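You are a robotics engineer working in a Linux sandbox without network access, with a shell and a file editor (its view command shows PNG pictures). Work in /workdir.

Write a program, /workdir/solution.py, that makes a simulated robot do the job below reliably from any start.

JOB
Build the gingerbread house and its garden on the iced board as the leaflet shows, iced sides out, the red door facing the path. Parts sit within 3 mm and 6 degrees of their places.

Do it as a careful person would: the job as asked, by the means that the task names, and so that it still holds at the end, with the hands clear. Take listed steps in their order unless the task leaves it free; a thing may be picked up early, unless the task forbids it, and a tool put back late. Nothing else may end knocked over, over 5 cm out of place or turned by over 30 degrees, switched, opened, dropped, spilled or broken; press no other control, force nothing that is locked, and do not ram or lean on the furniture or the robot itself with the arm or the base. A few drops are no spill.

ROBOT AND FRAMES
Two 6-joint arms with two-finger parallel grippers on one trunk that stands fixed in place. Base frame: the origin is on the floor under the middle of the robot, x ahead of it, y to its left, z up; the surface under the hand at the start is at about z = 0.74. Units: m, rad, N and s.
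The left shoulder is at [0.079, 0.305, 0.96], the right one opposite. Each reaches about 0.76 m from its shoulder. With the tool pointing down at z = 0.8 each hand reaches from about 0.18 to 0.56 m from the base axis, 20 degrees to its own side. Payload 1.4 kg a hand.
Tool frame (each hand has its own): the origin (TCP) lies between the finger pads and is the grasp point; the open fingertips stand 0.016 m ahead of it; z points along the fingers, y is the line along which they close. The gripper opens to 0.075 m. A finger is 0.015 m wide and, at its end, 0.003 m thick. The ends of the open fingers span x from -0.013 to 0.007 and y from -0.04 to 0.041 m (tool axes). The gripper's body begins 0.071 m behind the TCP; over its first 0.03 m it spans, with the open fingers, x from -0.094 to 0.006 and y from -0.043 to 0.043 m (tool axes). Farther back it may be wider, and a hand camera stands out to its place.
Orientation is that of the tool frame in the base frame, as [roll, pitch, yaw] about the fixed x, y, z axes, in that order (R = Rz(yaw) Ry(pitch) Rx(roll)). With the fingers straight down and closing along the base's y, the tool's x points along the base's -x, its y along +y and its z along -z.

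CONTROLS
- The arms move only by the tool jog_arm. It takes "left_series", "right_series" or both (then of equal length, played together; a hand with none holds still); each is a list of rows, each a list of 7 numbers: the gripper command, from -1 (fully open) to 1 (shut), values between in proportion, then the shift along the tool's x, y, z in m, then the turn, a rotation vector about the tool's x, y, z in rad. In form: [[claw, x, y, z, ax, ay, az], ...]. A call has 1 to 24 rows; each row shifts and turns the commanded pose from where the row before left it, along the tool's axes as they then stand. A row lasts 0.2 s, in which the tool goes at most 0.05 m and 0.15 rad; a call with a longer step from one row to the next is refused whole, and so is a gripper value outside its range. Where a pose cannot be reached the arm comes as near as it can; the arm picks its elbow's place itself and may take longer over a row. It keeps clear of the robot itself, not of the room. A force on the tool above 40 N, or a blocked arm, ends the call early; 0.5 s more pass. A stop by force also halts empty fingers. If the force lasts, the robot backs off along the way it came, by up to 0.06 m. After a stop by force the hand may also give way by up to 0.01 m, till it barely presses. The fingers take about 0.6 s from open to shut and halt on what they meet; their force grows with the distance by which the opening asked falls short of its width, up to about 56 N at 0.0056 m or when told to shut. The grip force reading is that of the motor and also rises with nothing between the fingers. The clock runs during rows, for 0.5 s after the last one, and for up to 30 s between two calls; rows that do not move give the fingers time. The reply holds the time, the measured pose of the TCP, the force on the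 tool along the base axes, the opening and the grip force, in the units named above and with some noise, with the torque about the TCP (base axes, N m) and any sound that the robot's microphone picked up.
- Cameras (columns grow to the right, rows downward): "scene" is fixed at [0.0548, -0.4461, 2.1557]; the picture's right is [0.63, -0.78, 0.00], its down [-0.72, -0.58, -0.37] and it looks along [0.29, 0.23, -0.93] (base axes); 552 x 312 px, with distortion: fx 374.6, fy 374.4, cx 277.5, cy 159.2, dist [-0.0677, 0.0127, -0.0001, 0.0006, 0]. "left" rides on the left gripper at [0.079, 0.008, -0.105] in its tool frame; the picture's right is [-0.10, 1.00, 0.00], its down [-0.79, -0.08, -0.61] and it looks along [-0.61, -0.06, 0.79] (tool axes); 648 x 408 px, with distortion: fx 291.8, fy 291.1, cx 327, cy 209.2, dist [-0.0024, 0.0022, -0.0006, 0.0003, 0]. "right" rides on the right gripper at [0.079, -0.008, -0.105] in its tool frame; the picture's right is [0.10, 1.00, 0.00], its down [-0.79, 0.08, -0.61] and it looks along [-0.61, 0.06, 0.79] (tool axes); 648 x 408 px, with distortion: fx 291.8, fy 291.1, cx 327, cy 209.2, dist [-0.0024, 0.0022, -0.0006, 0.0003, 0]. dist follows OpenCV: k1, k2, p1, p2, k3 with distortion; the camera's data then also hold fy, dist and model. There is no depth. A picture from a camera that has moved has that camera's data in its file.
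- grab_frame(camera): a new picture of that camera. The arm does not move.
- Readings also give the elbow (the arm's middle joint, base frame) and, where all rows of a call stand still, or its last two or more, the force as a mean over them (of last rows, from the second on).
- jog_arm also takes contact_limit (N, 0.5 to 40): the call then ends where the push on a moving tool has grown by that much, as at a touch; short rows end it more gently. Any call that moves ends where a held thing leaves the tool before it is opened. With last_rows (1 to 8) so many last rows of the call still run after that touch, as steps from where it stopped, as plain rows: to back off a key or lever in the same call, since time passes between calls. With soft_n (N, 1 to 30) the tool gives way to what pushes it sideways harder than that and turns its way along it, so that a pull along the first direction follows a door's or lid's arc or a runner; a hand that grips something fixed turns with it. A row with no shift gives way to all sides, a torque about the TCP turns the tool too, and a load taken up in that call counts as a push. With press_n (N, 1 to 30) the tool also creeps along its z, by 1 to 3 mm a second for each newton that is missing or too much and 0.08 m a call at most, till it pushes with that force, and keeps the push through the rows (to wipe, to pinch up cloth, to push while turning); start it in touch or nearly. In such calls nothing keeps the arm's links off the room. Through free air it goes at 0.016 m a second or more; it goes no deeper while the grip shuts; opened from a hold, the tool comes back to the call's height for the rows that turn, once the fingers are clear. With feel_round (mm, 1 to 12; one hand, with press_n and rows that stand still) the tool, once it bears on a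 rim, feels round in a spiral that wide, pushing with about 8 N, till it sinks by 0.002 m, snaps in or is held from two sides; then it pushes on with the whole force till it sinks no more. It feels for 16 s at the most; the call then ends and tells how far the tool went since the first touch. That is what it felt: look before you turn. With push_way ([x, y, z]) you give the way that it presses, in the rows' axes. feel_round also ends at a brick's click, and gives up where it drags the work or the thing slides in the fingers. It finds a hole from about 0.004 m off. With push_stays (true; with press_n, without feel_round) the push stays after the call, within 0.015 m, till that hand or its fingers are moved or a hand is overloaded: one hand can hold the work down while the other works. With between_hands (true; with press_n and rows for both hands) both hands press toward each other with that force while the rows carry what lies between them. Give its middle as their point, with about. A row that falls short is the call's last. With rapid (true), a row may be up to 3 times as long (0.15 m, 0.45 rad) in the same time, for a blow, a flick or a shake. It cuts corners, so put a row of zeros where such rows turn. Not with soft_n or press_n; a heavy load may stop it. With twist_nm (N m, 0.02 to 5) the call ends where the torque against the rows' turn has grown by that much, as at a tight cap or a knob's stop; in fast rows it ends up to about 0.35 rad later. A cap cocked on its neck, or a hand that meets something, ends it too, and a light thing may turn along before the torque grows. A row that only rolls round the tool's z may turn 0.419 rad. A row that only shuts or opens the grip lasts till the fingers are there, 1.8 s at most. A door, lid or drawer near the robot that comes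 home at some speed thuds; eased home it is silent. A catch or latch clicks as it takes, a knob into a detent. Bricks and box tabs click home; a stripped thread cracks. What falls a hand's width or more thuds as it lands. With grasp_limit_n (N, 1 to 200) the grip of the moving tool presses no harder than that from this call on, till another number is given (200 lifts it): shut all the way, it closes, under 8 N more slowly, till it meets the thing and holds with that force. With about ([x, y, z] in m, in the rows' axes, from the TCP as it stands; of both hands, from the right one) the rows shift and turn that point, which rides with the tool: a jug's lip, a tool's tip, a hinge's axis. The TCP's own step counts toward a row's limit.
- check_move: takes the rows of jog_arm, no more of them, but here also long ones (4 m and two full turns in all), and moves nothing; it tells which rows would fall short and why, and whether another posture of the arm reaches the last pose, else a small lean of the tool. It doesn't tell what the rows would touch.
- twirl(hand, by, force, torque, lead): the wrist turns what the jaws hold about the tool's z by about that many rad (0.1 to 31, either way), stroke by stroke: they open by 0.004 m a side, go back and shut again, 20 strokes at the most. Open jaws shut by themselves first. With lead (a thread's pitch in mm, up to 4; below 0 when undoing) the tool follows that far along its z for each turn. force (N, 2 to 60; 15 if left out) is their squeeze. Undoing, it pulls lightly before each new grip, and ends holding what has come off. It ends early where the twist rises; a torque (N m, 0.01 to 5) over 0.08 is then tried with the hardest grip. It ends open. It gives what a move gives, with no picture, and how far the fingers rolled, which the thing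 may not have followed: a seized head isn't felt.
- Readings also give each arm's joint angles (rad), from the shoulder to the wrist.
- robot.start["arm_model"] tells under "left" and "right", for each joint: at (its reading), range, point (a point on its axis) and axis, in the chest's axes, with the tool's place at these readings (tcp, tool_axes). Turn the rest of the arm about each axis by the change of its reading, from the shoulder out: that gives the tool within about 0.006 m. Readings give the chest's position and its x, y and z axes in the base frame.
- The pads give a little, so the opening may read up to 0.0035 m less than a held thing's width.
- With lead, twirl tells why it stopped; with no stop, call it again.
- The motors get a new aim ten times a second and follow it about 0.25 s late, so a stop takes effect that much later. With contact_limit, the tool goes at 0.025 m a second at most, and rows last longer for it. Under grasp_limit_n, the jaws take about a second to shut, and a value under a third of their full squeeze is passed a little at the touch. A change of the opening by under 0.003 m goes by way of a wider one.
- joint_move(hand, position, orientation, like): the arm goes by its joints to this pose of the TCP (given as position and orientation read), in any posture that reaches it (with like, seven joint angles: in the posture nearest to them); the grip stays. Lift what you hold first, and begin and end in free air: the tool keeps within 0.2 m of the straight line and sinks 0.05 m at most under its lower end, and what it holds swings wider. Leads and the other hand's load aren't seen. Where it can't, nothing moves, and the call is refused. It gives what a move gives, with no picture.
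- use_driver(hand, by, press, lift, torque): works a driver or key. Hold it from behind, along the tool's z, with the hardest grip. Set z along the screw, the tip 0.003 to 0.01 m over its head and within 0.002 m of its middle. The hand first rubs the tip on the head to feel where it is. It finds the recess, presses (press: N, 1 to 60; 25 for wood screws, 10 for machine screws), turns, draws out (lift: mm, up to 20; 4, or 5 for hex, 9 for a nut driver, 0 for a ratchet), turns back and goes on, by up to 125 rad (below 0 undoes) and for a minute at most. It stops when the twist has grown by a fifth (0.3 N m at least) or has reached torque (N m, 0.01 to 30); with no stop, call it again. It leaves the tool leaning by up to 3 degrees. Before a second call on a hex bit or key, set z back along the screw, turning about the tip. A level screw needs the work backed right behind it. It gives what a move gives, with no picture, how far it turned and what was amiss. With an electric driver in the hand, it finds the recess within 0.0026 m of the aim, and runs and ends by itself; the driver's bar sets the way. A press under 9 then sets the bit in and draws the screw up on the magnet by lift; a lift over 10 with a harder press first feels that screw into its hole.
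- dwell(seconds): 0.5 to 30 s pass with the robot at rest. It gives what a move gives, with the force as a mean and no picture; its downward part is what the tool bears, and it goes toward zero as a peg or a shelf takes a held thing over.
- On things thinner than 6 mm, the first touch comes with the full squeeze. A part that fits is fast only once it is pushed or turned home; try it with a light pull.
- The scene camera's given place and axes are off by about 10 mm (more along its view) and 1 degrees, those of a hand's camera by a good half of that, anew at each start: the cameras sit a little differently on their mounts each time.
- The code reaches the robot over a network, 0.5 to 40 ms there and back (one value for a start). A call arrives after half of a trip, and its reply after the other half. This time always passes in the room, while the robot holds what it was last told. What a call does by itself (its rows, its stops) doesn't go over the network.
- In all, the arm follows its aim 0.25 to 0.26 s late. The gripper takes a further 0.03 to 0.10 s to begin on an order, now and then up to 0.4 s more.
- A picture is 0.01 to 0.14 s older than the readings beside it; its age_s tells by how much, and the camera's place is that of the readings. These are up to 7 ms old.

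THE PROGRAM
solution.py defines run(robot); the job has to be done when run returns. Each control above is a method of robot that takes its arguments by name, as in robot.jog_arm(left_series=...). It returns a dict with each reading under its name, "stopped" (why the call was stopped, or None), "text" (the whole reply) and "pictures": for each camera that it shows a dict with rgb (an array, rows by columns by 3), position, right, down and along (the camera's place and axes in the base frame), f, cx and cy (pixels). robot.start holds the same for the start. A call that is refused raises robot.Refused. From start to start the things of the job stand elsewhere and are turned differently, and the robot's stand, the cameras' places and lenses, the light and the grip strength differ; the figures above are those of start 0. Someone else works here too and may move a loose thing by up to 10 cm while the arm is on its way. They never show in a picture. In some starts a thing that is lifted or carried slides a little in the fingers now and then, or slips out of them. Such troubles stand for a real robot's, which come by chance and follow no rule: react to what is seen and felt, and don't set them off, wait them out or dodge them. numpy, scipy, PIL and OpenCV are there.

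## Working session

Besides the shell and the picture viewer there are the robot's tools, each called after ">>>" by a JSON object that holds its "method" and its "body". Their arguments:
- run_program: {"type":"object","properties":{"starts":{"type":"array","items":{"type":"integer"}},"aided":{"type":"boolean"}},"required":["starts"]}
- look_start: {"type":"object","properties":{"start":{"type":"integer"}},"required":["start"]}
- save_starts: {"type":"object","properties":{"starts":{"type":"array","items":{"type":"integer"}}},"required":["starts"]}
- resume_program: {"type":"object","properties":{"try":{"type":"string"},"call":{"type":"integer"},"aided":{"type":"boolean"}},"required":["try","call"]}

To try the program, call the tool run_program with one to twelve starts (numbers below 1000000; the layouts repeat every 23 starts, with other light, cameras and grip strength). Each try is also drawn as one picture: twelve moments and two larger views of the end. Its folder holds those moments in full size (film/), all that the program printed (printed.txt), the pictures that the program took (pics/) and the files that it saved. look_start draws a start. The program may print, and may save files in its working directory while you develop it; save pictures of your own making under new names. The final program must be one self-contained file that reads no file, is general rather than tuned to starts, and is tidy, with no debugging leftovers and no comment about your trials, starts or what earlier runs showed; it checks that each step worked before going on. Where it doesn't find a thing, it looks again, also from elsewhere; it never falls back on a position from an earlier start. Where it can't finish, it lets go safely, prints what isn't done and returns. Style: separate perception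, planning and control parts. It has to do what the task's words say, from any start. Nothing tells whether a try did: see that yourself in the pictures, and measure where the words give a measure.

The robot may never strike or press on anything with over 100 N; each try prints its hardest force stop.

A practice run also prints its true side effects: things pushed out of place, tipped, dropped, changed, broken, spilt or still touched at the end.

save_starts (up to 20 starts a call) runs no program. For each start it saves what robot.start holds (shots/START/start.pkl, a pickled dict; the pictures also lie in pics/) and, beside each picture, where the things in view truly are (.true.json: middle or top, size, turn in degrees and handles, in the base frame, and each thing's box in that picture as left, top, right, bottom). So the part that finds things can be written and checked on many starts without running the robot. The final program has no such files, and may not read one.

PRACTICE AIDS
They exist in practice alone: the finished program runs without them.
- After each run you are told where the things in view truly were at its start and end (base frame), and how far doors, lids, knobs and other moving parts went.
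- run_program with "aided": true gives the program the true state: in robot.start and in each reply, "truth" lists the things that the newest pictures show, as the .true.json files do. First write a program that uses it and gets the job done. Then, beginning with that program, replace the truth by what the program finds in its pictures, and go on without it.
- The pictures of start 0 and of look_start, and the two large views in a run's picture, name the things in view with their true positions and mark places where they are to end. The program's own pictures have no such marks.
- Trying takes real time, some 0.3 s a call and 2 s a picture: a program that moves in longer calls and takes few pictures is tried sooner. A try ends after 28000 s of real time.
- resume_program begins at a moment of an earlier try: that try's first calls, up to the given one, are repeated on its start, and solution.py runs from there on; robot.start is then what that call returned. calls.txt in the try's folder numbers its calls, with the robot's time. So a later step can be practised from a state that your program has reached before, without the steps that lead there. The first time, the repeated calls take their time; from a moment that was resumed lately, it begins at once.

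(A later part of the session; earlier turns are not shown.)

```bash
cd /workdir && cat src/30_kit.py
```

```text
# ============================================================================
# The kit: its pieces, their places in the racks and on the board
# ============================================================================
# A piece stands in its x-z plane with its iced side towards -y. The board's and
# the racks' frames lie in the middle of their tops, x to the right, y away.

THICK = 6.7
SLOT = 7.7
STRIPE = 9.19
TENON = 11.3
APEX = 107.8
SWEET = (2.37, 2.2)
BOARD_Z, RACK_Z = 0.765, 0.758


def slab(shape, x0, z0, x1, z1, lean=0.0):
    shape.block((x0, -THICK / 2, z0), (x1, THICK / 2, z1), lean * DEG)


def gable_shape(door):
    def on_slope(run, rise):
        return (run + rise) * 0.5 ** 0.5, APEX + (rise - run) * 0.5 ** 0.5

    shape = Shape()
    shape.panel(mirrored([
        (25, -TENON), (25, 0), (57.8, 0), (57.8, APEX - 57.8), (47.1, APEX - 47.1), (47.1, 28.8),
        (37.5, 28.8), (37.5, APEX - 37.5), on_slope(37.15, 0), on_slope(37.15, 6), on_slope(35.9, 11.5),
        on_slope(25.3, 11.5), on_slope(24.05, 6), on_slope(24.05, 0), (0, APEX)]))
    shape.pipe([(-31.4, 69.3), (0, 100.5), (31.4, 69.3)], 1.6, 1.6)
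    if door:
        doorway = np.r_[[(13, 3.5)], arc(0, 29.9, 13, None, 0, 180, 9), [(-13, 3.5)]]
        shape.ice(doorway, "red")
        shape.pipe(doorway, 2.1, 1.6)
        shape.pipe(arc(0, 68.35, 9.05, None, 0, 359.9, 13), 3.2, 1.9, "green")
        for k, paint in enumerate(("red", "green", "yellow", "red")):
            for side in (-1, 1):
                shape.sweet(side * 23.5, 10 + 11.9 * k, paint, *SWEET)
        shape.sweet(7.05, 19.3, "yellow", 2, 2.2)
    else:
        shape.ice(arc(0, 48.05, 16.1, count=18), "pane")
        for line in (arc(0, 48.05, 16.1, None, 0, 359.9, 19),
                     [(-16.1, 48.05), (16.1, 48.05)], [(0, 31.95), (0, 64.15)]):
            shape.pipe(line, 2.1, 1.6)
        for k in range(-2, 3):
            shape.sweet(12.1 * k, 13.7, "icing", *SWEET)
    slab(shape, -57.8, 0, 57.8, 28.8)
    slab(shape, -37.5, 28.8, 37.5, APEX - 37.5)
    peak = APEX * 0.5 ** 0.5
    slab(shape, -peak, peak - 53, 53 - peak, peak, 45)
    slab(shape, 24 - peak, peak, 37.2 - peak, peak + 11.5, 45)
    slab(shape, peak - 37.2, peak, peak - 24, peak + 11.5, -45)
    slab(shape, -57.8, 28.8, -47.1, 60)
    slab(shape, 47.1, 28.8, 57.8, 60)
    slab(shape, -25, -TENON, 25, 0)
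    return shape.finish()


def wall_shape():
    shape = Shape()
    shape.panel(mirrored([(35.6, 0), (35.6, 31.5), (44.9, 31.5), (44.9, 0), (55.9, 0), (55.9, 58)]))
    for x in (-16.15, 16.15):
        shape.ice(rectangle(x - 8.9, 18.2, x + 8.9, 37.8), "pane")
        for k in (-1, 0, 1):
            shape.pipe([(x + 8.9 * k, 17.5), (x + 8.9 * k, 38.5)], 2.1, 1.6)
            shape.pipe([(x - 9.6, 28 + 9.8 * k), (x + 9.6, 28 + 9.8 * k)], 2.1, 1.6)
    slab(shape, -55.9, 0, 55.9, 58)
    return shape.finish()


def roof_shape():
    shape = Shape()
    shape.panel(rectangle(-62, 0, 62, 88), [rectangle(35.2 * k, 49.2, 45.3 * k, 65.6) for k in (-1, 1)])
    for z, paint, count in ((79.7, "green", 6), (62.55, "red", 3), (44.5, "yellow", 6),
                            (29.6, "green", 6), (15.2, "red", 6)):
        for x in 19.16 * (np.arange(count) - (count - 1) / 2):
            shape.pipe(arc(x, z, 9.85, 10.0, 180, 360, 7), 1.6, 1.6)
            shape.sweet(x, z - 2.2, paint, *SWEET)
    slab(shape, -62, 0, 62, 88)
    return shape.finish()


def tree_shape(crown, paint, sweets, sweet_paints):
    shape = Shape()
    height = crown[-1][1]
    shape.panel(mirrored([(8, -TENON), (8, 0)] + crown[:-1] + [(1.45, height)]))
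    shape.ice(inset(mirrored(crown[:-1] + [(0, height + 2.4)]), 1.6), paint)
    for (x, z), sweet_paint in zip(sweets, itertools.cycle(sweet_paints)):
        shape.sweet(x, z, sweet_paint, *SWEET)
    for (wide, low), (_, high) in zip(crown[::2], crown[1::2]):
        slab(shape, -wide, low, wide, (low + high) / 2)
        slab(shape, -0.7 * wide, (low + high) / 2, 0.7 * wide, high)
    slab(shape, -8, -TENON, 8, 0)
    return shape.finish()


def fence_shape():
    shape = Shape()
    shape.panel(mirrored([(18, -TENON), (18, 0), (30, 0), (30, 24.6), (22.5, 32.35),
                          (15, 24.6), (7.5, 32.35), (0, 24.6)]))
    for z in (8.7, 19.8):
        shape.pipe([(-27.2, z), (27.2, z)], 1.6, 1.6)
    for k in (-3, -1, 1, 3):
        shape.pipe([(7.55 * k, 3.7), (7.55 * k, 28.5)], 2.1, 1.6)
    slab(shape, -30, 0, 30, 32.4)
    slab(shape, -18, -TENON, 18, 0)
    return shape.finish()


def cane_shape():
    shape = Shape()
    angle = np.r_[0, np.linspace(0, np.pi, 9), np.pi]
    sides = np.c_[np.cos(angle), 0 * angle, -np.sin(angle)]
    hubs = np.c_[np.full(11, 10.06), np.zeros(11), np.r_[-12, np.full(9, 52.1), 50.2]]
    shape.candy(hubs - 10.06 * sides, sides, 3.85, 16.3)
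    shape.block((-3.9, -3.9, -12), (3.9, 3.9, 50))
    shape.block((-3.9, -3.9, 50), (24, 3.9, 66))
    return shape.finish()


def stick_shape():
    shape = Shape()
    shape.candy(np.array([(-60, 0, 0), (60, 0, 0)]), [(0, 0, -1)] * 2, 5.4, 17.2)
    shape.block((-60, -5.4, -5.4), (60, 5.4, 5.4))
    return shape.finish()


def socket(kind, x, y):
    """Outline of the hole that a piece stands in."""
    if kind == "cane":
        return arc(x, y, 4.2, count=14)
    half = {"gable": 25.8, "wall": 56.5, "roof": 62.6, "tree": 8.5, "fence": 18.6}[kind.split()[-1]]
    return rectangle(x - half, y - SLOT / 2, x + half, y + SLOT / 2)


def board_shape():
    shape = Shape()
    shape.box((-137, -122, -25), (137, 122, -13), "slate")
    shape.loft([lying(rectangle(i - 125, i - 110, 125 - i, 110 - i), z)
                for i, z in ((0, -13), (0, -1.55), (1.55, 0))], "snow")
    shape.block((-125, -110, -13), (125, 110, 0))
    for place in leaflet_steps():
        if place.kind not in ("wall", "roof", "stick"):
            shape.face([lying(socket(place.kind, *place.pose[:2, 3] / MM), 0.05)], "hole")
    for k in range(6):
        shape.face([lying(arc(3 * (-1) ** k, -21 - 15.57 * k, 5.8, count=14), 0.4)], "button")
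    return shape.finish()


def rack_shape(name):
    shape, half_length = Shape(), 145 if name == "panel rack" else 120
    shape.box((-half_length, -75, -18), (half_length, 75, 0), "wood")
    for kind, seat in RACKS[name]:
        if kind != "stick":
            shape.face([lying(socket(kind, *seat[:2, 3] / MM), 0.05)], "slot")
    for x in (-40, 40) if name == "garden rack" else ():
        for near, far, top in ((40.9, 45.9, 13), (45.9, 58.9, 8.2), (58.9, 63.9, 13)):
            shape.box((x - 4, near, 0), (x + 4, far, top), "wood")
    return shape.finish()


def leaflet_shape():
    shape = Shape()
    shape.box((-200, -1, 0), (200, 1, 286), "snow", solid=False)
    shape.block((-210, -5, 0), (210, 40, 296))
    return shape.finish()


def at(x, y, z=0.0, yaw=0.0):
    return shift(x * MM, y * MM, z * MM) @ turn(z=yaw * DEG)


def roof_place(side):
    return at(0, 35.55, APEX, 90 * side) @ turn(x=-45 * DEG) @ at(0, -THICK / 2, -88)


SHAPES = {
    "door gable": gable_shape(True), "window gable": gable_shape(False),
    "wall": wall_shape(), "roof": roof_shape(), "stick": stick_shape(),
    "cane": cane_shape(), "fence": fence_shape(),
    "tall tree": tree_shape(
        [(26.4, 0), (10.3, 29.1), (20.1, 29.1), (6, 54.1), (13.2, 54.1), (0, 78.4)], "green",
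        [(0, 60.5), (5.8, 40.8), (-6.7, 36), (0, 23.5), (10.6, 11.6), (-11.9, 9.5)], ("yellow", "red")),
    "small tree": tree_shape(
        [(20.7, 0), (8.3, 21.4), (15.9, 21.4), (4.9, 40), (10.4, 40), (0, 57.8)], "icing",
        [(0, 45.3), (4.7, 30.9), (-5.4, 27.3), (0, 18.2), (8.5, 9.3), (-9.7, 7.5)], ("blue",))}

JOINTS = {kind: np.array(spots) * MM for kind, spots in {  # where a piece meets the others
    "door gable": [(-25, 0, -TENON), (25, 0, -TENON)], "window gable": [(-25, 0, -TENON), (25, 0, -TENON)],
    "wall": [(-40, 0, 15), (40, 0, 15)], "roof": [(-40, 0, 57), (40, 0, 57)],
    "stick": [(-50, 0, 0), (50, 0, 0)], "cane": [(0, 0, -12)], "fence": [(-18, 0, -TENON), (18, 0, -TENON)],
    "tall tree": [(-8, 0, -TENON), (8, 0, -TENON)], "small tree": [(-8, 0, -TENON), (8, 0, -TENON)]}.items()}

HOUSE = {  # the height at which the gables hold each part of the house
    "door gable": 0.0, "window gable": 0.0, "wall": 0.03, "roof": 0.09, "stick": 0.09}

RACKS = {
    "panel rack": [
        ("door gable", at(-71.4, 54.2, 0.5)), ("window gable", at(71.4, 54.2, 0.5)),
        ("roof", at(-71.4, 0, -11.5)), ("roof", at(71.4, 0, -11.5)),
        ("wall", at(-71.4, -54.2, -12)), ("wall", at(71.4, -54.2, -12))],
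    "garden rack": [
        ("tall tree", at(-77.5, 2.3)), ("small tree", at(-3.5, 2.3)),
        ("fence", at(-79.8, -51.8, 0.5)), ("fence", at(-1.4, -51.8, 0.5)),
        ("cane", at(52.7, -52, -1.3) @ turn(y=0.05)), ("cane", at(62.7, 2, -1.3) @ turn(y=0.05)),
        ("stick", at(0, 52.4, 13.6))]}


class Place:
    """Where a piece goes on the board or in a rack, and the straight way by which it gets there."""

    def __init__(self, support, name, kind, pose, way=(0, 0, 1), depth=TENON, mouth=None):
        self.support, self.name, self.kind, self.pose = support, name, kind, pose
        self.way = np.array(way) / norm(way)
        self.depth = depth * MM  # this far back along its way, the piece is clear of all
        self.mouth = (mouth or depth) * MM  # and from here on it is guided
        self.drop = 0.006 if kind == "stick" else 0.0  # a groove leaves no room for the fingers
        self.loose = kind in ("roof", "stick")  # these are not centred by what they rest on
        self.piece = None
        self.upright, self.lean = self, 0.0

    def ways_in(self):
        """A gable that the hand cannot hold upright over its slot may go in leaning."""
        leans = (12, 15, 18) if "gable" in self.kind and self.support.name == "board" else ()
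        return [self] + [self.leaning(lean * DEG) for lean in leans]

    def leaning(self, lean):
        """This place, with the piece wedged in the mouth of its slot and leaning towards the robot."""
        sunk, foot = (SLOT - THICK * np.cos(lean)) / np.sin(lean), shifts(self.pose[:3, 3])
        pose = (foot @ at(0, 0.3 - SLOT / 2) @ turn(x=lean) @ at(0, THICK / 2, TENON - sunk)
                @ inverse(foot) @ self.pose)
        place = Place(self.support, self.name, self.kind, pose, pose[:3, 2], sunk + 1)
        place.upright, place.lean = self, lean
        return place

    def turned(self, yaw):
        return Place(self.support, self.name, self.kind, shifts(self.pose[:3, 3]) @ turn(z=yaw))

    def poses(self):
        """All poses, alike to look at, in which the piece may be let go."""
        pose = shifts(self.way * self.drop) @ self.pose
        if self.kind != "stick":
            return pose[None]
        return np.array([pose @ turn(z=flip) @ turn(x=roll * DEG)
                         for flip in (0, np.pi) for roll in range(0, 360, 15)])

    def miss(self, piece):
        """From where the middle of a piece belongs to where it is, in the support's axes."""
        return apply(inverse(self.support.pose), piece.middle) - apply(self.pose, piece.shape.middle)

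    def holds(self, piece, tolerance=0.003):
        pose = inverse(self.support.pose) @ piece.pose
        turned = norm(offset(self.pose, pose)[3:])
        if self.kind == "stick":
            turned = np.arccos(min(abs(self.pose[:3, 0] @ pose[:3, 0]), 1))
        return piece.name == self.kind and norm(self.miss(piece)) < tolerance and turned < tolerance * 35

    def bears(self, piece):
        """Whether the piece is down in this place, if not quite true."""
        return self.holds(piece, 0.007) and self.miss(piece) @ self.way < 0.0025


def leaflet_steps(board=None):
    return [Place(board, *step) for step in (
        ("back gable", "window gable", at(0, 75.8, 0, 180)),
        ("front gable", "door gable", at(0, -4.7)),
        ("left wall", "wall", at(-42.25, 35.55, 0, -90), (0, 0, 1), 71, 29.5),
        ("right wall", "wall", at(42.25, 35.55, 0, 90), (0, 0, 1), 71, 29.5),
        ("left roof", "roof", roof_place(-1), (-1, 0, 1)),
        ("right roof", "roof", roof_place(1), (1, 0, 1)),
        ("ridge", "stick", at(0, 35.55, 115.4, 90), (0, 0, 1), 2),
        ("left cane", "cane", at(-34.25, -54.05, -1, 180)),
        ("right cane", "cane", at(34.25, -54.05, -1)),
        ("left tree", "tall tree", at(-88.6, -45)),
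        ("right tree", "small tree", at(88.6, -45)),
        ("left fence", "fence", at(-58.25, -92.3)),
        ("right fence", "fence", at(58.25, -92.3)))]


def finger_shape(side):
    """A finger in the tool's axes; the inside of its tip lies at y = 0."""
    shape = Shape()
    z = np.array([-44.6, -32.9, -15.1, 13.8])
    front, back = np.full(4, 8.5), np.array([-65.2, -48.4, -33.1, -5.2])
    inner, outer = (z[-1] - z) * 0.057, np.array([20.3, 15.6, 7.9, 2.4])
    a, b, c, d = (np.c_[x, side * y, z] for x, y in
                  ((front, inner), (front, outer), (back, outer), (back, inner)))
    faces = [np.r_[b, a[::-1]], np.r_[a, d[::-1]], [a[-1], b[-1], c[-1], d[-1]]]
    faces += [[p[i], p[i + 1], q[i + 1], q[i]] for p, q in ((c, b), (d, c)) for i in range(3)]
    for face in faces:
        shape.face([np.array(face)[::side]], "metal")

    def span(x0, x1, y0, y1, z0, z1):
        return (x0, min(side * y0, side * y1), z0), (x1, max(side * y0, side * y1), z1)

    shape.box(*span(-92, 9.5, 1, 26.5, -70, -43.7), "hidden")
    shape.box(*span(-92, 9.5, -33.5, 27.5, -77.5, -69), "hidden", solid=False)
    shape.block(*span(-6, 8.5, 0, 5, 2, 15.5))
    shape.block(*span(-17, 8.5, 1, 8.5, -14, 2))
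    shape.block(*span(-32, 8.5, 2, 14, -28, -14))
    shape.block(*span(-48, 8.5, 2, 20, -44, -28))
    shape.block(*span(-15, -1, 0.5, 8, -35, 6.5), 44 * DEG)
    shape.block(*span(-11, 5, 2, 20, -85, -35), 48 * DEG)
    return shape.finish()


def palm_shape():
    """The gripper's body, its motor and its camera."""
    shape = Shape()
    shape.box((-94, -48, -101), (7, 48, -75), "hidden")
    shape.box((-75, -31, -205), (-13, 31, -101), "hidden")
    shape.box((-13, -14, -135), (68, 14, -105), "hidden")
    shape.box((68, -22, -132), (100, 22, -98), "hidden")
    return shape.finish()


def wake_shape():
    """The room behind a hand: for its wrist however bent, and for drawing back."""
    shape = Shape()
    shape.box((-119, -75, -300), (31, 75, -130), "hidden")
    shape.block((-94, -48, -130), (7, 48, -101))
    shape.block((31, -24, -192), (104, 24, -96))
    return shape.finish()


def hidden_box(low, high):
    shape = Shape()
    shape.box(low, high, "hidden")
    return shape.finish()
```

```bash
cd /workdir && cat src/50_arm.py src/55_world.py
```

```text
# ============================================================================
# The arms: kinematics, and where they truly are for what they read
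# ============================================================================

SIDES = {"left": 1, "right": -1}
JOINT_LOW = np.array([-2.58, -1.535, 0.035, -1.535, 0.035, -2.059])
JOINT_HIGH = np.array([3.019, 2.059, 3.054, 1.535, 3.106, 2.059])
UPPER_ARM, FOREARM, FOREARM_BEND = 0.264, np.hypot(0.245, 0.06), np.arctan2(0.06, 0.245)
FULL_OPENING = 0.075
PALM, FINGERS = palm_shape(), [finger_shape(1), finger_shape(-1)]
LINKS = [hidden_box((-35, -40, -35), (35, 40, 299)), hidden_box((-35, -35, 5), (275, 35, 95)),
         hidden_box((-31, -35, -40), (105, 35, 80))]
WAKE = wake_shape()


def link_frames(joints, side):
    """Frames of upper arm, forearm, wrist and tool, from the arm's foot."""
    q = np.moveaxis(np.asarray(joints, float), -1, 0)
    upper = turns(2, -side * q[0]) @ shift(x=0.02) @ turns(1, q[1])
    fore = upper @ shift(z=UPPER_ARM) @ turns(1, q[2] - np.pi / 2)
    wrist = fore @ shift(0.245, 0, 0.06) @ turns(1, q[3])
    tool = (wrist @ shift(x=0.074) @ turns(2, side * (q[4] - np.pi / 2)) @ turns(0, -side * q[5])
            @ (shift(0.1663, 0, -0.044) @ turn(y=np.pi / 2)))
    return upper, fore, wrist, tool


def joint_angles(tools, side):
    """Inverse of link_frames; beyond reach the elbow comes out straight."""
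    x, z = tools[..., :3, 0], tools[..., :3, 2]
    wrist = tools[..., :3, 3] - 0.1663 * z - 0.044 * x
    swing = np.arctan2(wrist[..., 1], wrist[..., 0])
    cos, sin = np.cos(swing), np.sin(swing)
    x, z = ((cos * v[..., 0] + sin * v[..., 1], cos * v[..., 1] - sin * v[..., 0], v[..., 2])
            for v in (x, z))
    pitch, yaw = np.arctan2(-z[2], z[0]), np.arcsin(np.clip(z[1], -1, 1))
    cos, sin = np.cos(pitch), np.sin(pitch)
    out = np.hypot(wrist[..., 0], wrist[..., 1]) - 0.02 - 0.074 * cos
    up = wrist[..., 2] + 0.074 * sin
    bend = np.arccos(np.clip((out ** 2 + up ** 2 - UPPER_ARM ** 2 - FOREARM ** 2)
                             / (2 * UPPER_ARM * FOREARM), -1, 1))
    shoulder = np.arctan2(out, up) - np.arctan2(FOREARM * np.sin(bend),
                                                UPPER_ARM + FOREARM * np.cos(bend))
    elbow = bend + FOREARM_BEND
    roll = np.arctan2(x[1] * np.cos(yaw) - (cos * x[0] - sin * x[2]) * np.sin(yaw),
                      -sin * x[0] - cos * x[2])
    return np.stack([-side * swing, shoulder, elbow, pitch - shoulder - elbow + np.pi / 2,
                     np.pi / 2 + side * yaw, -side * roll], axis=-1)


def margin(joints):
    """How far the joints are from their limits and from singular postures, in rad."""
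    limits = np.minimum(joints - JOINT_LOW, JOINT_HIGH - joints).min(axis=-1)
    straight = 0.7 * (joints[..., 2] - FOREARM_BEND - 0.25)
    return np.minimum(np.minimum(limits, straight), 1.3 - np.abs(joints[..., 4] - np.pi / 2))


def finger_frames(opening):
    return [shifts(np.multiply.outer(0.5 * opening, (0, side, 0))) for side in (1, -1)]


def finger_boxes(tools, opening):
    return Boxes.join([finger.boxes.at(tools @ local) for finger, local in zip(FINGERS, finger_frames(opening))])


def hand_boxes(tools, opening):
    return Boxes.join([PALM.boxes.at(tools), finger_boxes(tools, opening)])


def read_tool(reading, name):
    rotation = Rotation.from_euler("xyz", reading[name + "_orientation"]).as_matrix()
    return frame(reading[name + "_position"], rotation)


def read_camera(picture):
    axes = np.array([picture["right"], picture["down"], picture["along"]], float).T
    return frame(picture["position"], orthonormal(axes))


class Flaws:
    """An arm's errors: the place of its foot, its joints' zeros and their backlash."""

    SIGMA = np.r_[[0.006] * 3, [0.02] * 3, 0.01, 0.025, 0.03, 0.04, 0.04, 0.04, [0.002] * 6]

    def __init__(self):
        self.values = np.r_[np.zeros(12), 0.002, np.zeros(5)]

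    def move(self, step):
        self.values = self.values + step


class Arm:
    """One arm's readings, and the estimate of its true tool and camera."""

    BACKLASH = 0.003

    def __init__(self, name, start, belief):
        self.name, self.side, self.belief = name, SIDES[name], belief
        self.foot = shift(0.06, 0.3 * self.side, 0.96)
        read = read_tool(start, name)
        self.mount = inverse(read) @ read_camera(start["pictures"][name])
        self.joints = self.read_joints(read)
        self.slack_side = np.zeros(6)
        self.flaws = Flaws()
        self.tool = Body(name + " hand", PALM, local=read)
        self.camera = Body(name + " camera", parent=self.tool, local=self.mount)
        self.fingers = [Body(name + " finger", shape, self.tool) for shape in FINGERS]
        self.links = [Body(name + " link", shape) for shape in LINKS]
        self.sight = View(start["pictures"][name], self.camera, [])
        self.held = None
        belief.doubt(self.flaws, Flaws.SIGMA)
        belief.doubt(self.camera, (0.003, 0.003, 0.005, 0.007, 0.007, 0.007))
        belief.doubt(self.tool, np.zeros(6))
        self.follow(read, memory=0.0)
        self.take_reading(start)

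    def read_joints(self, read):
        return joint_angles(inverse(self.foot) @ read, self.side)

    def read_pose(self, joints):
        return self.foot @ link_frames(joints, self.side)[-1]

    def frames(self, joints, flaws=None):
        """True frames of the links at these joint readings."""
        flaws = self.flaws.values if flaws is None else flaws
        foot = self.foot @ nudge(flaws[:6])
        true = joints + flaws[6:12] - flaws[12:] * self.slack_side
        return [foot @ link for link in link_frames(true, self.side)]

    def solve(self, tools):
        """Joint readings at which the tool is truly at these poses."""
        flaws = self.flaws.values
        true = joint_angles(inverse(self.foot @ nudge(flaws[:6])) @ tools, self.side)
        beyond = true[..., 2:3] <= FOREARM_BEND
        return np.where(beyond, true, true - flaws[6:12] + flaws[12:] * self.slack_side)

    def sensitivity(self):
        """The modelled tool pose, and how it changes with each flaw."""
        pose = self.frames(self.joints)[-1]
        others = [self.frames(self.joints, self.flaws.values + 1e-5 * e)[-1] for e in np.eye(18)]
        return pose, np.array([offset(pose, other) for other in others]).T / 1e-5

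    def follow(self, read, memory=None):
        """Carry the estimate of the true tool over to a new reading."""
        joints = self.read_joints(read)
        change = joints - self.joints
        if memory is None:
            if np.abs(change).max() < 1e-5:
                return
            memory = np.exp(-np.abs(change).max() / 0.3)
        old_pose, old = self.sensitivity()
        self.joints = joints
        self.slack_side = np.clip(self.slack_side + change / self.BACKLASH, -1, 1)
        pose, new = self.sensitivity()
        self.tool.local = pose @ nudge(memory * offset(old_pose, self.tool.local))
        by_joint = new[:, 6:12] * np.minimum(0.5 * np.abs(change), 0.0012)
        noise = by_joint @ by_joint.T + np.diag(
            (1 - memory ** 2) * np.repeat((0.001, 0.003), 3) ** 2 + np.repeat((1e-4, 4e-4), 3) ** 2)
        self.belief.predict(self.tool, [self.flaws, self.tool],
                            np.c_[new - memory * old, memory * np.eye(6)], noise)

    def take_reading(self, reading):
        self.follow(read_tool(reading, self.name))
        self.opening = reading[self.name + "_grip_width"]
        self.squeeze = reading[self.name + "_finger_force"]
        for finger, local in zip(self.fingers, finger_frames(self.opening)):
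            finger.local = local

    def take_picture(self, picture):
        self.follow(read_camera(picture) @ inverse(self.mount))

    def bodies(self):
        for link, pose in zip(self.links, self.frames(self.joints)):
            link.local = pose
        return [self.tool] + self.fingers + self.links

    @contextlib.contextmanager
    def supposed(self, joints):
        """For a while, the arm counts as standing at these joint readings."""
        before = self.joints, self.tool.local
        self.joints, self.tool.local = joints, self.frames(joints)[-1]
        try:
            yield
        finally:
            self.joints, self.tool.local = before

    def link_boxes(self, joints):
        return Boxes.join([link.boxes.at(pose) for link, pose in zip(LINKS, self.frames(joints))])

    def boxes(self, joints=None, opening=None, load=True):
        """The room that the arm and its load take at these joint readings."""
        joints = self.joints if joints is None else joints
        tools = self.frames(joints)[-1]
        parts = [self.link_boxes(joints), hand_boxes(tools, self.opening if opening is None else opening)]
        if load and self.held:
            parts.append(self.held.shape.boxes.at(tools @ self.held.local))
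        return Boxes.join(parts)


# ============================================================================
# The world: what is believed to be where, and how pictures correct it
# ============================================================================

FACING = turn(z=-90 * DEG)
FURNITURE = Boxes(np.array([shift(0.6, 0, TABLE_Z - 0.2), shift(0.0, 0, 0.775), shift(0, 0, 1.3)]),
                  np.array([(0.7, 1.2, 0.2), (0.15, 0.42, 0.11), (0.06, 0.06, 0.5)]))
ON_TABLE = np.array([0.05, 0.05, 0.0007, 0.002, 0.002, 0.12])
SEATED = np.array([0.0007, 0.0004, 0.0006, 0.012, 0.006, 0.008])
IN_HAND = np.array([0.002, 0.0008, 0.002, 0.025, 0.04, 0.025])    # in the tool's axes
CREEP = np.array([0.0006, 0.00015, 0.0006, 0.005, 0.02, 0.005])
SLIDE = np.array([0.009, 0.0005, 0.009, 0.02, 0.25, 0.02])
ROLLS = {"stick": np.array([0, 0, 0, 0.4, 0, 0]), "cane": np.array([0, 0, 0, 0, 0, 0.12])}
STRAY = np.array([0.005, 0.005, 0.005, 0.1, 0.1, 0.1])
TURNINGS = nudges(np.c_[np.zeros((700, 3)), Rotation.random(700, random_state=1).as_rotvec()])
UNSEEN = Boxes(shift(0.55, 0, 0.78)[None], np.array([(0.3, 0.75, 0.1)]))  # where things not yet found may be


class World:
    def __init__(self, start):
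        self.belief = Belief()
        self.arms = [Arm(name, start, self.belief) for name in SIDES]
        self.overhead = Body("scene camera", local=read_camera(start["pictures"]["scene"]))
        self.belief.doubt(self.overhead, (0.008, 0.008, 0.015, 0.015, 0.015, 0.015))
        self.board = Body("board", board_shape(), local=shift(0.5, 0, BOARD_Z) @ FACING)
        self.leaflet = Body("leaflet", leaflet_shape(),
                            local=shift(0.7, 0, TABLE_Z) @ FACING @ turn(x=-27 * DEG))
        self.racks = [Body(name, rack_shape(name), local=shift(0.5, 0, RACK_Z) @ FACING) for name in RACKS]
        self.pieces = [Body(kind, SHAPES[kind], rack, seat)
                       for rack in self.racks for kind, seat in RACKS[rack.name]]
        self.homes = {piece: Place(piece.parent, piece.name, piece.name, piece.local) for piece in self.pieces}
        self.stands = {}  # where each piece was last taken from
        self.places = leaflet_steps(self.board)
        self.unknown = [self.board, self.leaflet] + self.racks
        for piece in self.pieces:
            self.belief.doubt(piece, SEATED)

    def other(self, arm):
        return self.arms[arm is self.arms[0]]

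    def on(self, support):
        """A thing and the pieces that it carries."""
        return [support] + [piece for piece in self.pieces if piece.parent is support]

    def things(self):
        return [body for body in [self.board, self.leaflet] + self.racks + self.pieces
                if not any(body.rides_on(missing) for missing in self.unknown)]

    def bodies(self):
        return self.things() + [body for arm in self.arms for body in arm.bodies()]

    def obstacles(self, without=()):
        """All that stands on the table."""
        held = [arm.held for arm in self.arms]
        boxes = [body.boxes() for body in self.things() if body not in held and body not in without]
        return Boxes.join([FURNITURE] + boxes + [UNSEEN] * any(
            body in self.unknown for body in [self.board] + self.racks))

    def around(self, arm):
        return Boxes.join([self.obstacles(), self.other(arm).boxes()])

    def jostle(self, piece, sigma, pivot=None):
        """A piece has been handled: it is known only this well, and a round one may have rolled."""
        self.belief.doubt(piece, sigma, pivot)
        self.belief.loosen(piece, ROLLS.get(piece.name, np.zeros(6)))

    def sway(self, angle=0.012):
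        """The house has been touched: its gables may have tipped in their slots, taking the rest along."""
        steps = {}
        for place in self.places:
            if place.piece is not None and place.kind in HOUSE:
                height, foot, pose = HOUSE[place.kind], shifts(place.pose[:3, 3] - (0, 0, 0.005)), place.piece.local
                move = shift(y=angle * height) if height else foot @ turn(x=-angle) @ inverse(foot)
                steps[place.piece] = offset(pose, move @ pose)
        if steps:
            self.belief.loosen_together(steps)

    def swayed(self, place):
        """By how much the gables have tipped away from the robot, where a wall or a roof is to meet them."""
        if place.kind not in ("wall", "roof") or place.support is not self.board:
            return 0.0
        spot = (0, 0, HOUSE[place.kind])
        return sum((apply(gable.piece.local, spot) - apply(gable.pose, spot))[1]
                   for gable in self.places if "gable" in gable.kind and gable.piece) / 2

    def claim(self, piece):
        """Note the place, if any, that a piece has been found in."""
        for place in self.places + [self.homes[piece]]:
            if place.piece in (None, piece) and place.bears(piece):
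                piece.attach(place.support)
                place.piece = piece
            elif place.piece is piece:
                place.piece = None

    def lose(self, piece):
        piece.attach(None)
        if piece not in self.unknown:
            self.unknown.append(piece)
        for place in self.places:
            if place.piece is piece:
                place.piece = None


class Eyes:
    """Takes pictures and fits the world to them."""

    def __init__(self, robot, world):
        self.robot, self.world, self.belief = robot, world, world.belief

    def view(self, arm=None):
        name = arm.name if arm else "scene"
        picture = self.robot.grab_frame(camera=name)["pictures"][name]
        if arm:
            arm.take_picture(picture)
        return View(picture, arm.camera if arm else self.world.overhead, self.world.bodies())

    def fit(self, views, wanted, stages):
        return Fit(self.belief, [view.but(bodies=self.world.bodies()) for view in views], wanted, stages)

    def match(self, views, wanted, judged, stages, share=0.5, edges=25):
        """Fit the wanted bodies; adopt the result if the judged ones agree with the views."""
        fit = self.fit(views, wanted, stages)
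        count, found = fit.agreement(judged)
        if count >= edges and found >= share:
            fit.accept()
            return True
        return False

    def surprises(self, views, piece):
        return [Surprise(view.but(bodies=self.world.bodies()), piece) for view in views]

    def choose(self, views, piece, others, guesses, sigma, pivot, beat, share):
        """Adopt the best of the fits that start from these poses of a piece, if it is good."""
        home, covariance, merits = piece.local, self.belief.covariance.copy(), []

        def suppose(pose):
            piece.put(pose)
            self.world.jostle(piece, sigma, pivot)

        for pose in guesses:
            suppose(pose)
            merits.append(self.fit(views, [piece] + others, NORMAL).merit([piece]))
        if max(merits) > beat:
            suppose(guesses[np.argmax(merits)])
            if self.match(views, [piece] + others, [piece], NORMAL, share):
                return True
        piece.local, self.belief.covariance = home, covariance
        return False

    def track(self, views, piece, others, stages):
        """Measure a held piece, which may have slid, along with other bodies; tell whether it was made out."""
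        tool = piece.parent
        self.belief.loosen(piece, CREEP, tool.pose)
        plain = self.fit(views, [piece] + others, stages)
        count, found = plain.agreement([piece])
        if found < (0.78 if stages is NORMAL else 0.6):
            slides = nudges(SLIDE * np.random.default_rng(0).standard_normal((2000, 6)))
            guesses = hunt(self.surprises(views, piece), piece.shape,
                           tool.pose @ slides @ piece.local, tool.pose, SLIDE / 4)
            if self.choose(views, piece, others, guesses, IN_HAND, tool.pose,
                           max(plain.merit([piece]), 0) + 0.12 * count + 8, 0.65):
                return True
        if found > 0.3 or others and plain.agreement(others)[1] > 0.6:
            plain.accept()
        return count >= 25 and found >= 0.5

    def review(self, views):
        """Measure all that is built; returns how well each piece in sight agrees with the views."""
        built = self.world.on(self.world.board)
        self.world.sway(0.02)
        for piece in built[1:]:
            self.belief.loosen(piece, SEATED)
        fit = self.fit(views, built, NORMAL)
        count, found = fit.agreement(built[:1])
        if count < 80 or found < 0.5:
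            return {}
        fit.accept()
        agreements = {piece: fit.agreement([piece]) for piece in built[1:]}
        return {piece: found for piece, (count, found) in agreements.items() if count >= 50}

    def calibrate(self, arm, view):
        """Where the hand's camera sits, from the fingers that it sees."""
        return self.match([view], arm.fingers, arm.fingers, NORMAL)

    def find(self, view, body, share=0.45):
        """Search the table for the board, the leaflet or a rack."""
        world, home = self.world, body.local
        if body not in world.unknown:
            world.unknown.append(body)
        members = world.on(body)
        body.local = frame(home[:3, 3], rot((0, 0, -np.pi / 2 - heading(home))) @ home[:3, :3])
        ground = Ground(view.but(bodies=world.bodies()), 0.005)
        radius = 0.36 if body is world.leaflet else 0.22
        world.unknown.remove(body)
        for likeness, pose in ground.candidates(body, members, radius, np.arange(-60, 61, 7.5) * DEG):
            body.local = pose
            self.belief.doubt(body, (0.05, 0.05, 0.02, 0.05, 0.1, 0.1) if body is world.leaflet else ON_TABLE)
            if likeness > 0.4 and self.match([view], members, members, ROUGH, share, 80):
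                return True
        body.local = home
        world.unknown.append(body)
        return False

    def find_stray(self, views, piece):
        """Search the views for a piece that lies or leans somewhere."""
        world, shape, rng = self.world, piece.shape, np.random.default_rng(0)
        surprises = self.surprises(views, piece)
        flat = np.concatenate([turns(2, np.arange(0, 360, 10) * DEG) @ turn(x=k * 90 * DEG) for k in (-1, 1)])
        eye, home = views[0].camera.pose[:3, 3], world.homes[piece]
        likely = [piece.pose, home.support.pose @ home.pose, world.stands.get(piece, piece.pose)] + [
            world.board.pose @ way.pose for place in world.places
            if place.kind == piece.name and place.piece is None for way in place.ways_in()[:2]]
        world.unknown.remove(piece)
        if self.choose(views, piece, [], likely, STRAY, None, 15, 0.7):
            world.claim(piece)
            return True
        for spot in surprises[0].blobs(shape):
            upward = (eye - spot) / (eye - spot)[2]
            lying_ = spot + 0.004 * upward + rng.normal(0, (0.012, 0.012, 0.003), (50, 1, 3))
            leaning = spot + rng.uniform(0, 0.05, (8, 700, 1)) * upward + rng.normal(0, 0.01, (8, 700, 3))
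            guesses = [pose for middles, turnings in ((lying_, flat), (leaning, TURNINGS)) for pose in hunt(
                surprises, shape, (shifts(middles) @ turnings @ shifts(-shape.middle)).reshape(-1, 4, 4),
                shifts(spot), STRAY * 1.5)]
            if self.choose(views, piece, [], guesses + likely, STRAY, None, 15, 0.5):
                world.claim(piece)
                return True
        world.unknown.append(piece)
        return False
```

```bash
cd /workdir && cat tmp/k8.py dev/layouts.py tmp/q2.py && cat dev/hooks.py | head -120 && nproc
```

```text
exec(open('/workdir/dev/lib.py').read());exec(open('/workdir/dev/layouts.py').read())
PL=None
for n in map(int,sys.argv[1:]):
    W=true_world(n)
    if PL is None: PL=Planner(W)
    PL.world=W;line=[];t=time.time();back={}
    for pl in W.places:
        P=[p for p in W.pieces if p.name==pl.kind and p.parent is not W.board]
        if min(map(PL.reach_cost,P))>1.5:
            rack=P[0].parent;g=PL.nearer_pose(rack)
            if g is not None:
                c,a,h=PL.shove(rack,g);print('   tow',pl.name,rack.name,np.round(offset(rack.pose,g)[:2]*1e3),'%.1f'%c,a.name,np.round(h.poses[:3]@(0,0,.0145,1)*1e3),np.round(h.poses[:3,2],1));back.setdefault(rack,rack.pose);rack.local=g
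        R=min((PL.route(p,pl,[(a,PL.takes(a,p,PL.way_out(p))) for a in W.arms]) for p in P),key=lambda r:r.cost);p=R.piece
        line.append('%4.1f:%-7s'%(R.cost,''.join(a.name[0] for a,g in R.holds)+('' if R.place is pl else '/' if R.place.upright is pl else '%d'%round(heading(R.place.pose)/DEG/-45))));p.parent=W.board;p.local=pl.pose;pl.piece=p
    for rack,g in back.items():
        c,a,h=PL.shove(rack,g);print('   back %.1f'%c,a.name,np.round(h.poses[:3]@(0,0,.0145,1)*1e3),np.round(h.poses[:3,2],1))
    print('%2d'%n,W.board.pose[:2,3],*[l[:9] for l in line],'%.0fs'%(time.time()-t),flush=True)
BOARDS={}
def true_world(n):
    st=start_of(n);W=World(st);T=truth_of(n);F=pickle.load(open('/workdir/tmp/found_all.pkl','rb'))[n]
    for r in W.racks: x,y,a=T[r.name];r.local=shift(x,y,RACK_Z)@turn(z=a*DEG)
    err=np.mean([F[r.name][:2,3]-r.local[:2,3] for r in W.racks if r.name in F],axis=0)
    if 'board' in T: b=T['board'][:2]
    else:
        b=F['board'][:2,3]-err if 'board' in F else np.array([0.555,-0.05])
        b=(0.505+round((b[0]-0.505)/0.05)*0.05,round(b[1]/0.05)*0.05)
    W.board.local=shift(*b,BOARD_Z)@FACING
    W.unknown=[]
    if 'leaflet' in F: W.leaflet.local=shift(*(-err),0)@F['leaflet']
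    else: W.unknown=[W.leaflet]
    return W
exec(open('/workdir/dev/lib.py').read());exec(open('/workdir/dev/layouts.py').read())
W=true_world(int(sys.argv[1]));PL=Planner(W)
def d(g):
    P=g.poses;v=lambda x:''.join('%+d'%round(10*c) for c in x);t=P[:3]@(0,0,.0145,1)*1e3;return '(tip %.0f,%.0f z%s x%s c%.1f)'%(t[0],t[2],v(P[:3,2]),v(P[:3,0]),g.costs)
def who(arm,tool,op,wo):
    b=arm.boxes(arm.solve(tool),op,load=False);return min([(round(float(b.gap(t.boxes()))*1e3,1),t.name[:6]) for t in W.things() if t not in wo]+[(round(float(b.gap(FURNITURE))*1e3),'furn')])
for pl in W.places:
    p=[p for p in W.pieces if p.name==pl.kind and p.parent is not W.board][0]
    if pl.name in sys.argv[2:]:
        G=PL.grasps[p.name];print(pl.name)
        for a in W.arms:
            L=G.plus(PL.leaves(a,p,pl,G)[0]).best(4)
            for g in L:
                T=W.board.pose@pl.pose@g.poses;r=W.board.pose[:3,:3]@pl.way*(pl.depth+HOVER);ab=r*(1+.025/norm(r))
                st=[T,T@shift(z=-STAND_OFF),shifts(r)@T,shifts(ab)@T]
                print(' ',a.name,d(g),'margins',np.round([margin(a.solve(t)) for t in st],2),[who(a,t,g.widths+o,[]) for t,o in zip(st,(LEEWAY,LEEWAY,0,0))])
    p.parent=W.board;p.local=pl.pose

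# ---- development hooks (not part of the final program) ----
import pickle,time,zlib,base64,traceback
np.set_printoptions(precision=2,suppress=True,linewidth=190)
class Spy:
    def __init__(s,robot):
        s.robot=robot;s.start=robot.start;s.Refused=robot.Refused;s.n=0;s.log=[];s.truth=robot.start.get('truth');s.pics=0;s.t=0
    def __getattr__(s,name):
        f=getattr(s.robot,name)
        def call(**kw):
            s.n+=1;r=f(**kw)
            if r.get('truth'): s.truth=r['truth']
            s.t=r.get('time',s.t)
            k={a:b for a,b in r.items() if a!='pictures'}
            k['pictures']={c:{a:b for a,b in p.items() if a!='rgb'} for c,p in (r.get('pictures') or {}).items()}
            for c,p in (r.get('pictures') or {}).items(): p['call']=s.n+CALL0;p['cam']=c;s.pics+=1
            s.log.append((name,kw,k))
            if r.get('stopped'): print('  !! call',s.n+CALL0,'STOPPED',r['stopped'])
            for line in r.get('text','').split('\n'):
                if any(w in line.lower() for w in ('sound','heard','thud','click','crack','short','reach','clear')) and name!='check_move': print('  !! call',s.n+CALL0,line[:300])
            return r
        return call
CALL0=0;SPY=None;B=None;FITS=[];STATES={}
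def all_bodies(W): return [W.overhead,W.board,W.leaflet]+W.racks+W.pieces+[b for a in W.arms for b in [a.tool,a.camera]+a.fingers]
def get_state(B):
    W=B.world;L=all_bodies(W);T=L+[a.flaws for a in W.arms];ix=lambda b:None if b is None else T.index(b)
    plain=lambda o:{k:copy.deepcopy(v) for k,v in vars(o).items() if isinstance(v,(np.ndarray,float,int,bool,np.floating))}
    return dict(bodies=[(b.local.copy(),ix(b.parent)) for b in L],unknown=[ix(b) for b in W.unknown],slots=[(ix(t),r) for t,r in W.belief.slots.items()],cov=W.belief.covariance.copy(),
      arms=[(plain(a),a.flaws.values.copy(),ix(a.held),plain(B.drives[a])) for a in W.arms],places=[ix(p.piece) for p in W.places])
def set_state(B,S):
    W=B.world;L=all_bodies(W);T=L+[a.flaws for a in W.arms];at_=lambda i:None if i is None else T[i]
    for b,(l,p) in zip(L,S['bodies']): b.local=l.copy();b.parent=at_(p)
    W.unknown=[T[i] for i in S['unknown']];W.belief.slots={T[i]:r for i,r in S['slots']};W.belief.covariance=S['cov'].copy()
    for a,(p,f,h,d) in zip(W.arms,S['arms']): vars(a).update(copy.deepcopy(p));a.flaws.values=f.copy();a.held=at_(h);vars(B.drives[a]).update(copy.deepcopy(d))
    for p,i in zip(W.places,S['places']): p.piece=at_(i)
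def mark(tag='',quiet=False):
    STATES[SPY.n+CALL0]=get_state(B)
    if not quiet: print('== call %d t=%.0f real=%.0f %s'%(SPY.n+CALL0,SPY.t,time.time()-T0,tag),flush=True)
_V=View.__init__
def _vi(s,picture,camera,bodies): _V(s,picture,camera,bodies);s.call=(picture.get('call',0),camera.name.split()[0])
View.__init__=_vi
_F=Fit.__init__;STAGE={ROUGH:'R',NORMAL:'N',FINE:'F'}
def _fi(s,belief,views,wanted,stages=NORMAL):
    L=all_bodies(B.world) if B else None
    if B: S=get_state(B);S['cov']=S['cov'][np.triu_indices(len(S['cov']))].astype(np.float32)
    if B: FITS.append(dict(state=S,views=[v.call for v in views],wanted=[L.index(b) for b in wanted],stages=stages))
    _F(s,belief,views,wanted,stages)
    if not B: return
    ag=['%s %d/%.2f'%(b.name,*s.agreement([b])) for b in wanted if s.agreement([b])[0]>10]
    mv=['%s %.1f/%.0f'%(b.name,norm(p[:3])*1e3,norm(p[3:])*1e3) for b,p in zip(s.free,s.step.reshape(-1,6)) if norm(p[:3])>7e-4 or norm(p[3:])>0.012]
    LAST[0]=('   fit%d %s %s: %s | %s'%(len(FITS)-1,STAGE.get(stages,'?'),' '.join('%d%s'%(c,n[0]) for c,n in FITS[-1]['views']),', '.join(ag),', '.join(mv)))
    if VERBOSE: print(LAST[0])
Fit.__init__=_fi
LAST=[''];_M=Eyes.match
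def _ma(s,*a,**k):
    r=_M(s,*a,**k)
    if not r: print('   REJECTED' if VERBOSE else 'REJ'+LAST[0])
    return r
Eyes.match=_ma
_G=Drive.glide
def _gl(s,*goals,**k):
    goal=goals[-1];e0=goal[:3,3]-s.arm.tool.pose[:3,3];q0=s.arm.joints;want=s.arm.solve(goal)-s.arm.solve(s.arm.tool.pose)
    r=_G(s,*goals,**k);e=s.arm.tool.pose[:3,3]-goal[:3,3]
    if VERBOSE>1: print('   glide%d %s by %s left %s rot %.0f | dq %s miss %s'%(SPY.n+CALL0,s.arm.name[0],np.round(e0*1e3,1),np.round(e*1e3,1),norm(offset(goal,s.arm.tool.pose)[3:])*1e3,np.round(want*1e3).astype(int),np.round((s.arm.joints-q0-want)*1e3).astype(int)))
    return r
Drive.glide=_gl
def _note(s,word,m):
    arm=next((a for a in s.world.arms if a.held),None)
    c=m.mean(axis=0)*1e3;d=(m[-1]-m[0])*500
    print(' %s%s(%.1f %.1f %.1f%s)'%(word[0] if word!='placed' else word,SPY.n+CALL0 if word!='hover' else '',*c,'' if norm(d)<.5 else ' ~%.1f'%norm(d)),end='\n' if word=='placed' else '' if word!='peck' else 'F%.0f'%norm(SPY.log[-1][2][arm.name+'_force']))
Builder.note=_note
_P=Drive.pinch
def _pi(s,w):
    r=_P(s,w)
    if not r or w>0.011 or not 3.5<s.arm.squeeze<11: print('   %d pinch %s %.1f -> %.1f mm %.1f N'%(SPY.n+CALL0,s.arm.name,w*1e3,s.arm.opening*1e3,s.arm.squeeze))
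    return r
Drive.pinch=_pi
def _wrap(name):
    f=getattr(Builder,name)
    def g(s,*a):
        if name in('take','hand_over','insert'): print(' > %s%s %.1f %s'%(name,'' if s.route.place in s.world.places else ' VIA',s.route.cost,' '.join(desc(*h) for h in s.route.holds[(name!='take'):3 if name=='take' else 2])))
        else: print(' > %d %s %s'%(SPY.n+CALL0,name,a[0].name if a else ''),np.round(offset(a[0].pose,a[1])*1e3) if name=='shove' else '')
        try: return f(s,*a)
        finally: mark('',True)
    setattr(Builder,name,g)
for _n in ('take','hand_over','insert','search','locate','inspect','adjust','shove','stand_up'): _wrap(_n)
_T=Eyes.track
def _tr(s,views,piece,*a):
    l0=piece.local;n=len(FITS);r=_T(s,views,piece,*a);d=offset(inverse(l0),inverse(piece.local))*1e3
    if not r: print('   TRACK FAILED',LAST[0])
    elif norm(d[:3])>3 or norm(d[3:])>60: print('   SLID fit%d'%n,np.round(d).astype(int))
    return r
Eyes.track=_tr
_CH=Builder.inspect
def _ch(s):
    had=[p for p in s.world.places if p.piece];_CH(s)
    print('   misses',' '.join('%s(%.1f %.1f %.1f)'%(p.name,*p.miss(p.piece)*1e3) for p in s.world.places if p.piece))
    for p in had:
        if not p.piece: print('   UNPLACED',p.name,LAST[0])
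Builder.inspect=_ch
_RV=Eyes.review
def _rv(s,views):
    r=_RV(s,views)
    if not r or min(r.values())<0.55: print('   REVIEW',LAST[0])
    return r
Eyes.review=_rv
VERBOSE=1;STATE=None
def desc(a,g):
    P=g.poses;v=lambda x:''.join('%+d'%round(10*c) for c in x);return '%s(w%.0f %.0f,%.0f z%s y%s c%.1f)'%(a.name[0],g.widths*1e3,P[0,3]*1e3,P[2,3]*1e3,v(P[:3,2]),v(P[:3,1]),g.costs)
def run(robot):
    global SPY,B,T0
    T0=time.time();SPY=Spy(robot)
    import sys,io
    out=sys.stdout;buf=sys.stdout=io.StringIO()
    try: _run(robot)
    finally:
        sys.stdout=out;t=buf.getvalue();open('notes.txt','w').write(t)
        keep=[l[:150] for l in t.split('\n') if any(w in l for w in ('Trying','SLID','UNPLACED','MISSING','!!','Error','end;','FAILED'))]
        print('\n'.join(keep[:6]+keep[6:][-5:]))
def _run(robot):
2
```

```bash
cd /workdir && cat src/10_geometry.py | sed -n 1,158p
```

```text
import collections
import contextlib
import copy
import functools
import itertools
import types

import cv2
import numpy as np
from scipy.spatial.transform import Rotation

# ============================================================================
# Geometry
# ============================================================================

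MM = 1e-3
DEG = np.pi / 180
TABLE_Z = 0.74


def rot(vector):
    """Rotation matrix of a rotation vector."""
    return cv2.Rodrigues(np.asarray(vector, float))[0]


def rot_vector(matrix):
    return Rotation.from_matrix(matrix).as_rotvec()


def frame(position=(0, 0, 0), rotation=None):
    pose = np.eye(4)
    pose[:3, 3] = position
    if rotation is not None:
        pose[:3, :3] = rotation
    return pose


def shift(x=0.0, y=0.0, z=0.0):
    return frame((x, y, z))


def turn(x=0.0, y=0.0, z=0.0):
    return frame(rotation=rot((x, y, z)))


def shifts(vectors):
    """A stack of poses that only shift."""
    poses = np.tile(np.eye(4), np.shape(vectors)[:-1] + (1, 1))
    poses[..., :3, 3] = vectors
    return poses


def turns(axis, angles):
    """A stack of poses that only turn, about axis 0, 1 or 2."""
    poses = np.tile(np.eye(4), np.shape(angles) + (1, 1))
    i, j = (axis + 1) % 3, (axis + 2) % 3
    poses[..., i, i] = poses[..., j, j] = np.cos(angles)
    poses[..., j, i] = np.sin(angles)
    poses[..., i, j] = -poses[..., j, i]
    return poses


def inverse(pose):
    return np.linalg.inv(pose)


def apply(pose, points):
    return np.asarray(points) @ pose[:3, :3].T + pose[:3, 3]


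def nudge(step):
    """Pose of a six-vector: shift, then rotation vector."""
    return frame(step[:3], rot(step[3:]))


def nudges(steps):
    poses = shifts(steps[:, :3])
    poses[:, :3, :3] = Rotation.from_rotvec(steps[:, 3:]).as_matrix()
    return poses


def offset(a, b):
    """Six-vector that leads from pose a to pose b, in the axes of a."""
    step = inverse(a) @ b
    return np.r_[step[:3, 3], rot_vector(step[:3, :3])]


def between(a, b, count):
    """Poses in even steps from a to b, without a itself."""
    step = offset(a, b)
    return np.array([a @ nudge(step * k / count) for k in range(1, count + 1)])


def orthonormal(matrix):
    u, _, vt = np.linalg.svd(matrix)
    return u @ vt


def heading(pose):
    return np.arctan2(pose[1, 0], pose[0, 0])


def norm(vector):
    return float(np.linalg.norm(vector))


def misfit(pose, other, spots):
    """How far apart two poses put the same spots, at the most."""
    return np.linalg.norm(apply(pose, spots) - apply(other, spots), axis=-1).max()


class Boxes:
    """Oriented boxes; leading axes of the poses stand for alternatives."""

    def __init__(self, poses, halves):
        self.poses, self.halves = poses, halves

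    def at(self, poses):
        return Boxes(np.asarray(poses)[..., None, :, :] @ self.poses, self.halves)

    @staticmethod
    def join(parts):
        return Boxes(np.concatenate([part.poses for part in parts], axis=-3),
                     np.concatenate([part.halves for part in parts]))

    def gap(self, fixed, horizon=0.04):
        """For each alternative, a lower bound on its distance from the fixed boxes."""
        poses = self.poses.reshape(-1, len(self.halves), 4, 4)
        into = inverse(fixed.poses)
        gaps = np.full(len(poses), horizon)
        for first in range(0, len(poses), 200):
            part = poses[first:first + 200]
            centres = (part[..., 3] @ into[:, :3].reshape(-1, 4).T).reshape(part.shape[:2] + (-1, 3))
            outside = np.maximum(np.abs(centres) - fixed.halves, 0)
            reach = (np.linalg.norm(self.halves, axis=1) + horizon)[:, None]
            case, own, other = np.nonzero(np.einsum("...i,...i", outside, outside) < reach ** 2)
            np.minimum.at(gaps, first + case, separation(
                centres[case, own, other], into[other, :3, :3] @ part[case, own, :3, :3],
                self.halves[own], fixed.halves[other], horizon))
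        return gaps.reshape(self.poses.shape[:-3])


def separation(centres, axes, halves, fixed_halves, horizon):
    """Widest gap along any separating axis, between boxes and boxes at the origin."""
    sizes = np.abs(axes)
    gaps = np.maximum(
        np.abs(centres) - fixed_halves - np.einsum("nij,nj->ni", sizes, halves),
        np.abs(np.einsum("nij,ni->nj", axes, centres)) - halves
        - np.einsum("nij,ni->nj", sizes, fixed_halves)).max(axis=1, initial=-1)
    near = gaps < horizon
    axes = axes[near]
    ways = np.cross(np.eye(3)[None, :, None], axes.transpose(0, 2, 1)[:, None]).reshape(-1, 9, 3)
    ways /= np.maximum(np.linalg.norm(ways, axis=2, keepdims=True), 1e-9)
    skew = (np.abs(ways @ centres[near, :, None]) - np.abs(ways) @ fixed_halves[near, :, None]
            - np.abs(ways @ axes) @ halves[near, :, None])
    skew[np.abs(ways).sum(axis=2) < 0.5] = -1
    gaps[near] = np.maximum(gaps[near], skew[..., 0].max(axis=1, initial=-1))
    return gaps
```

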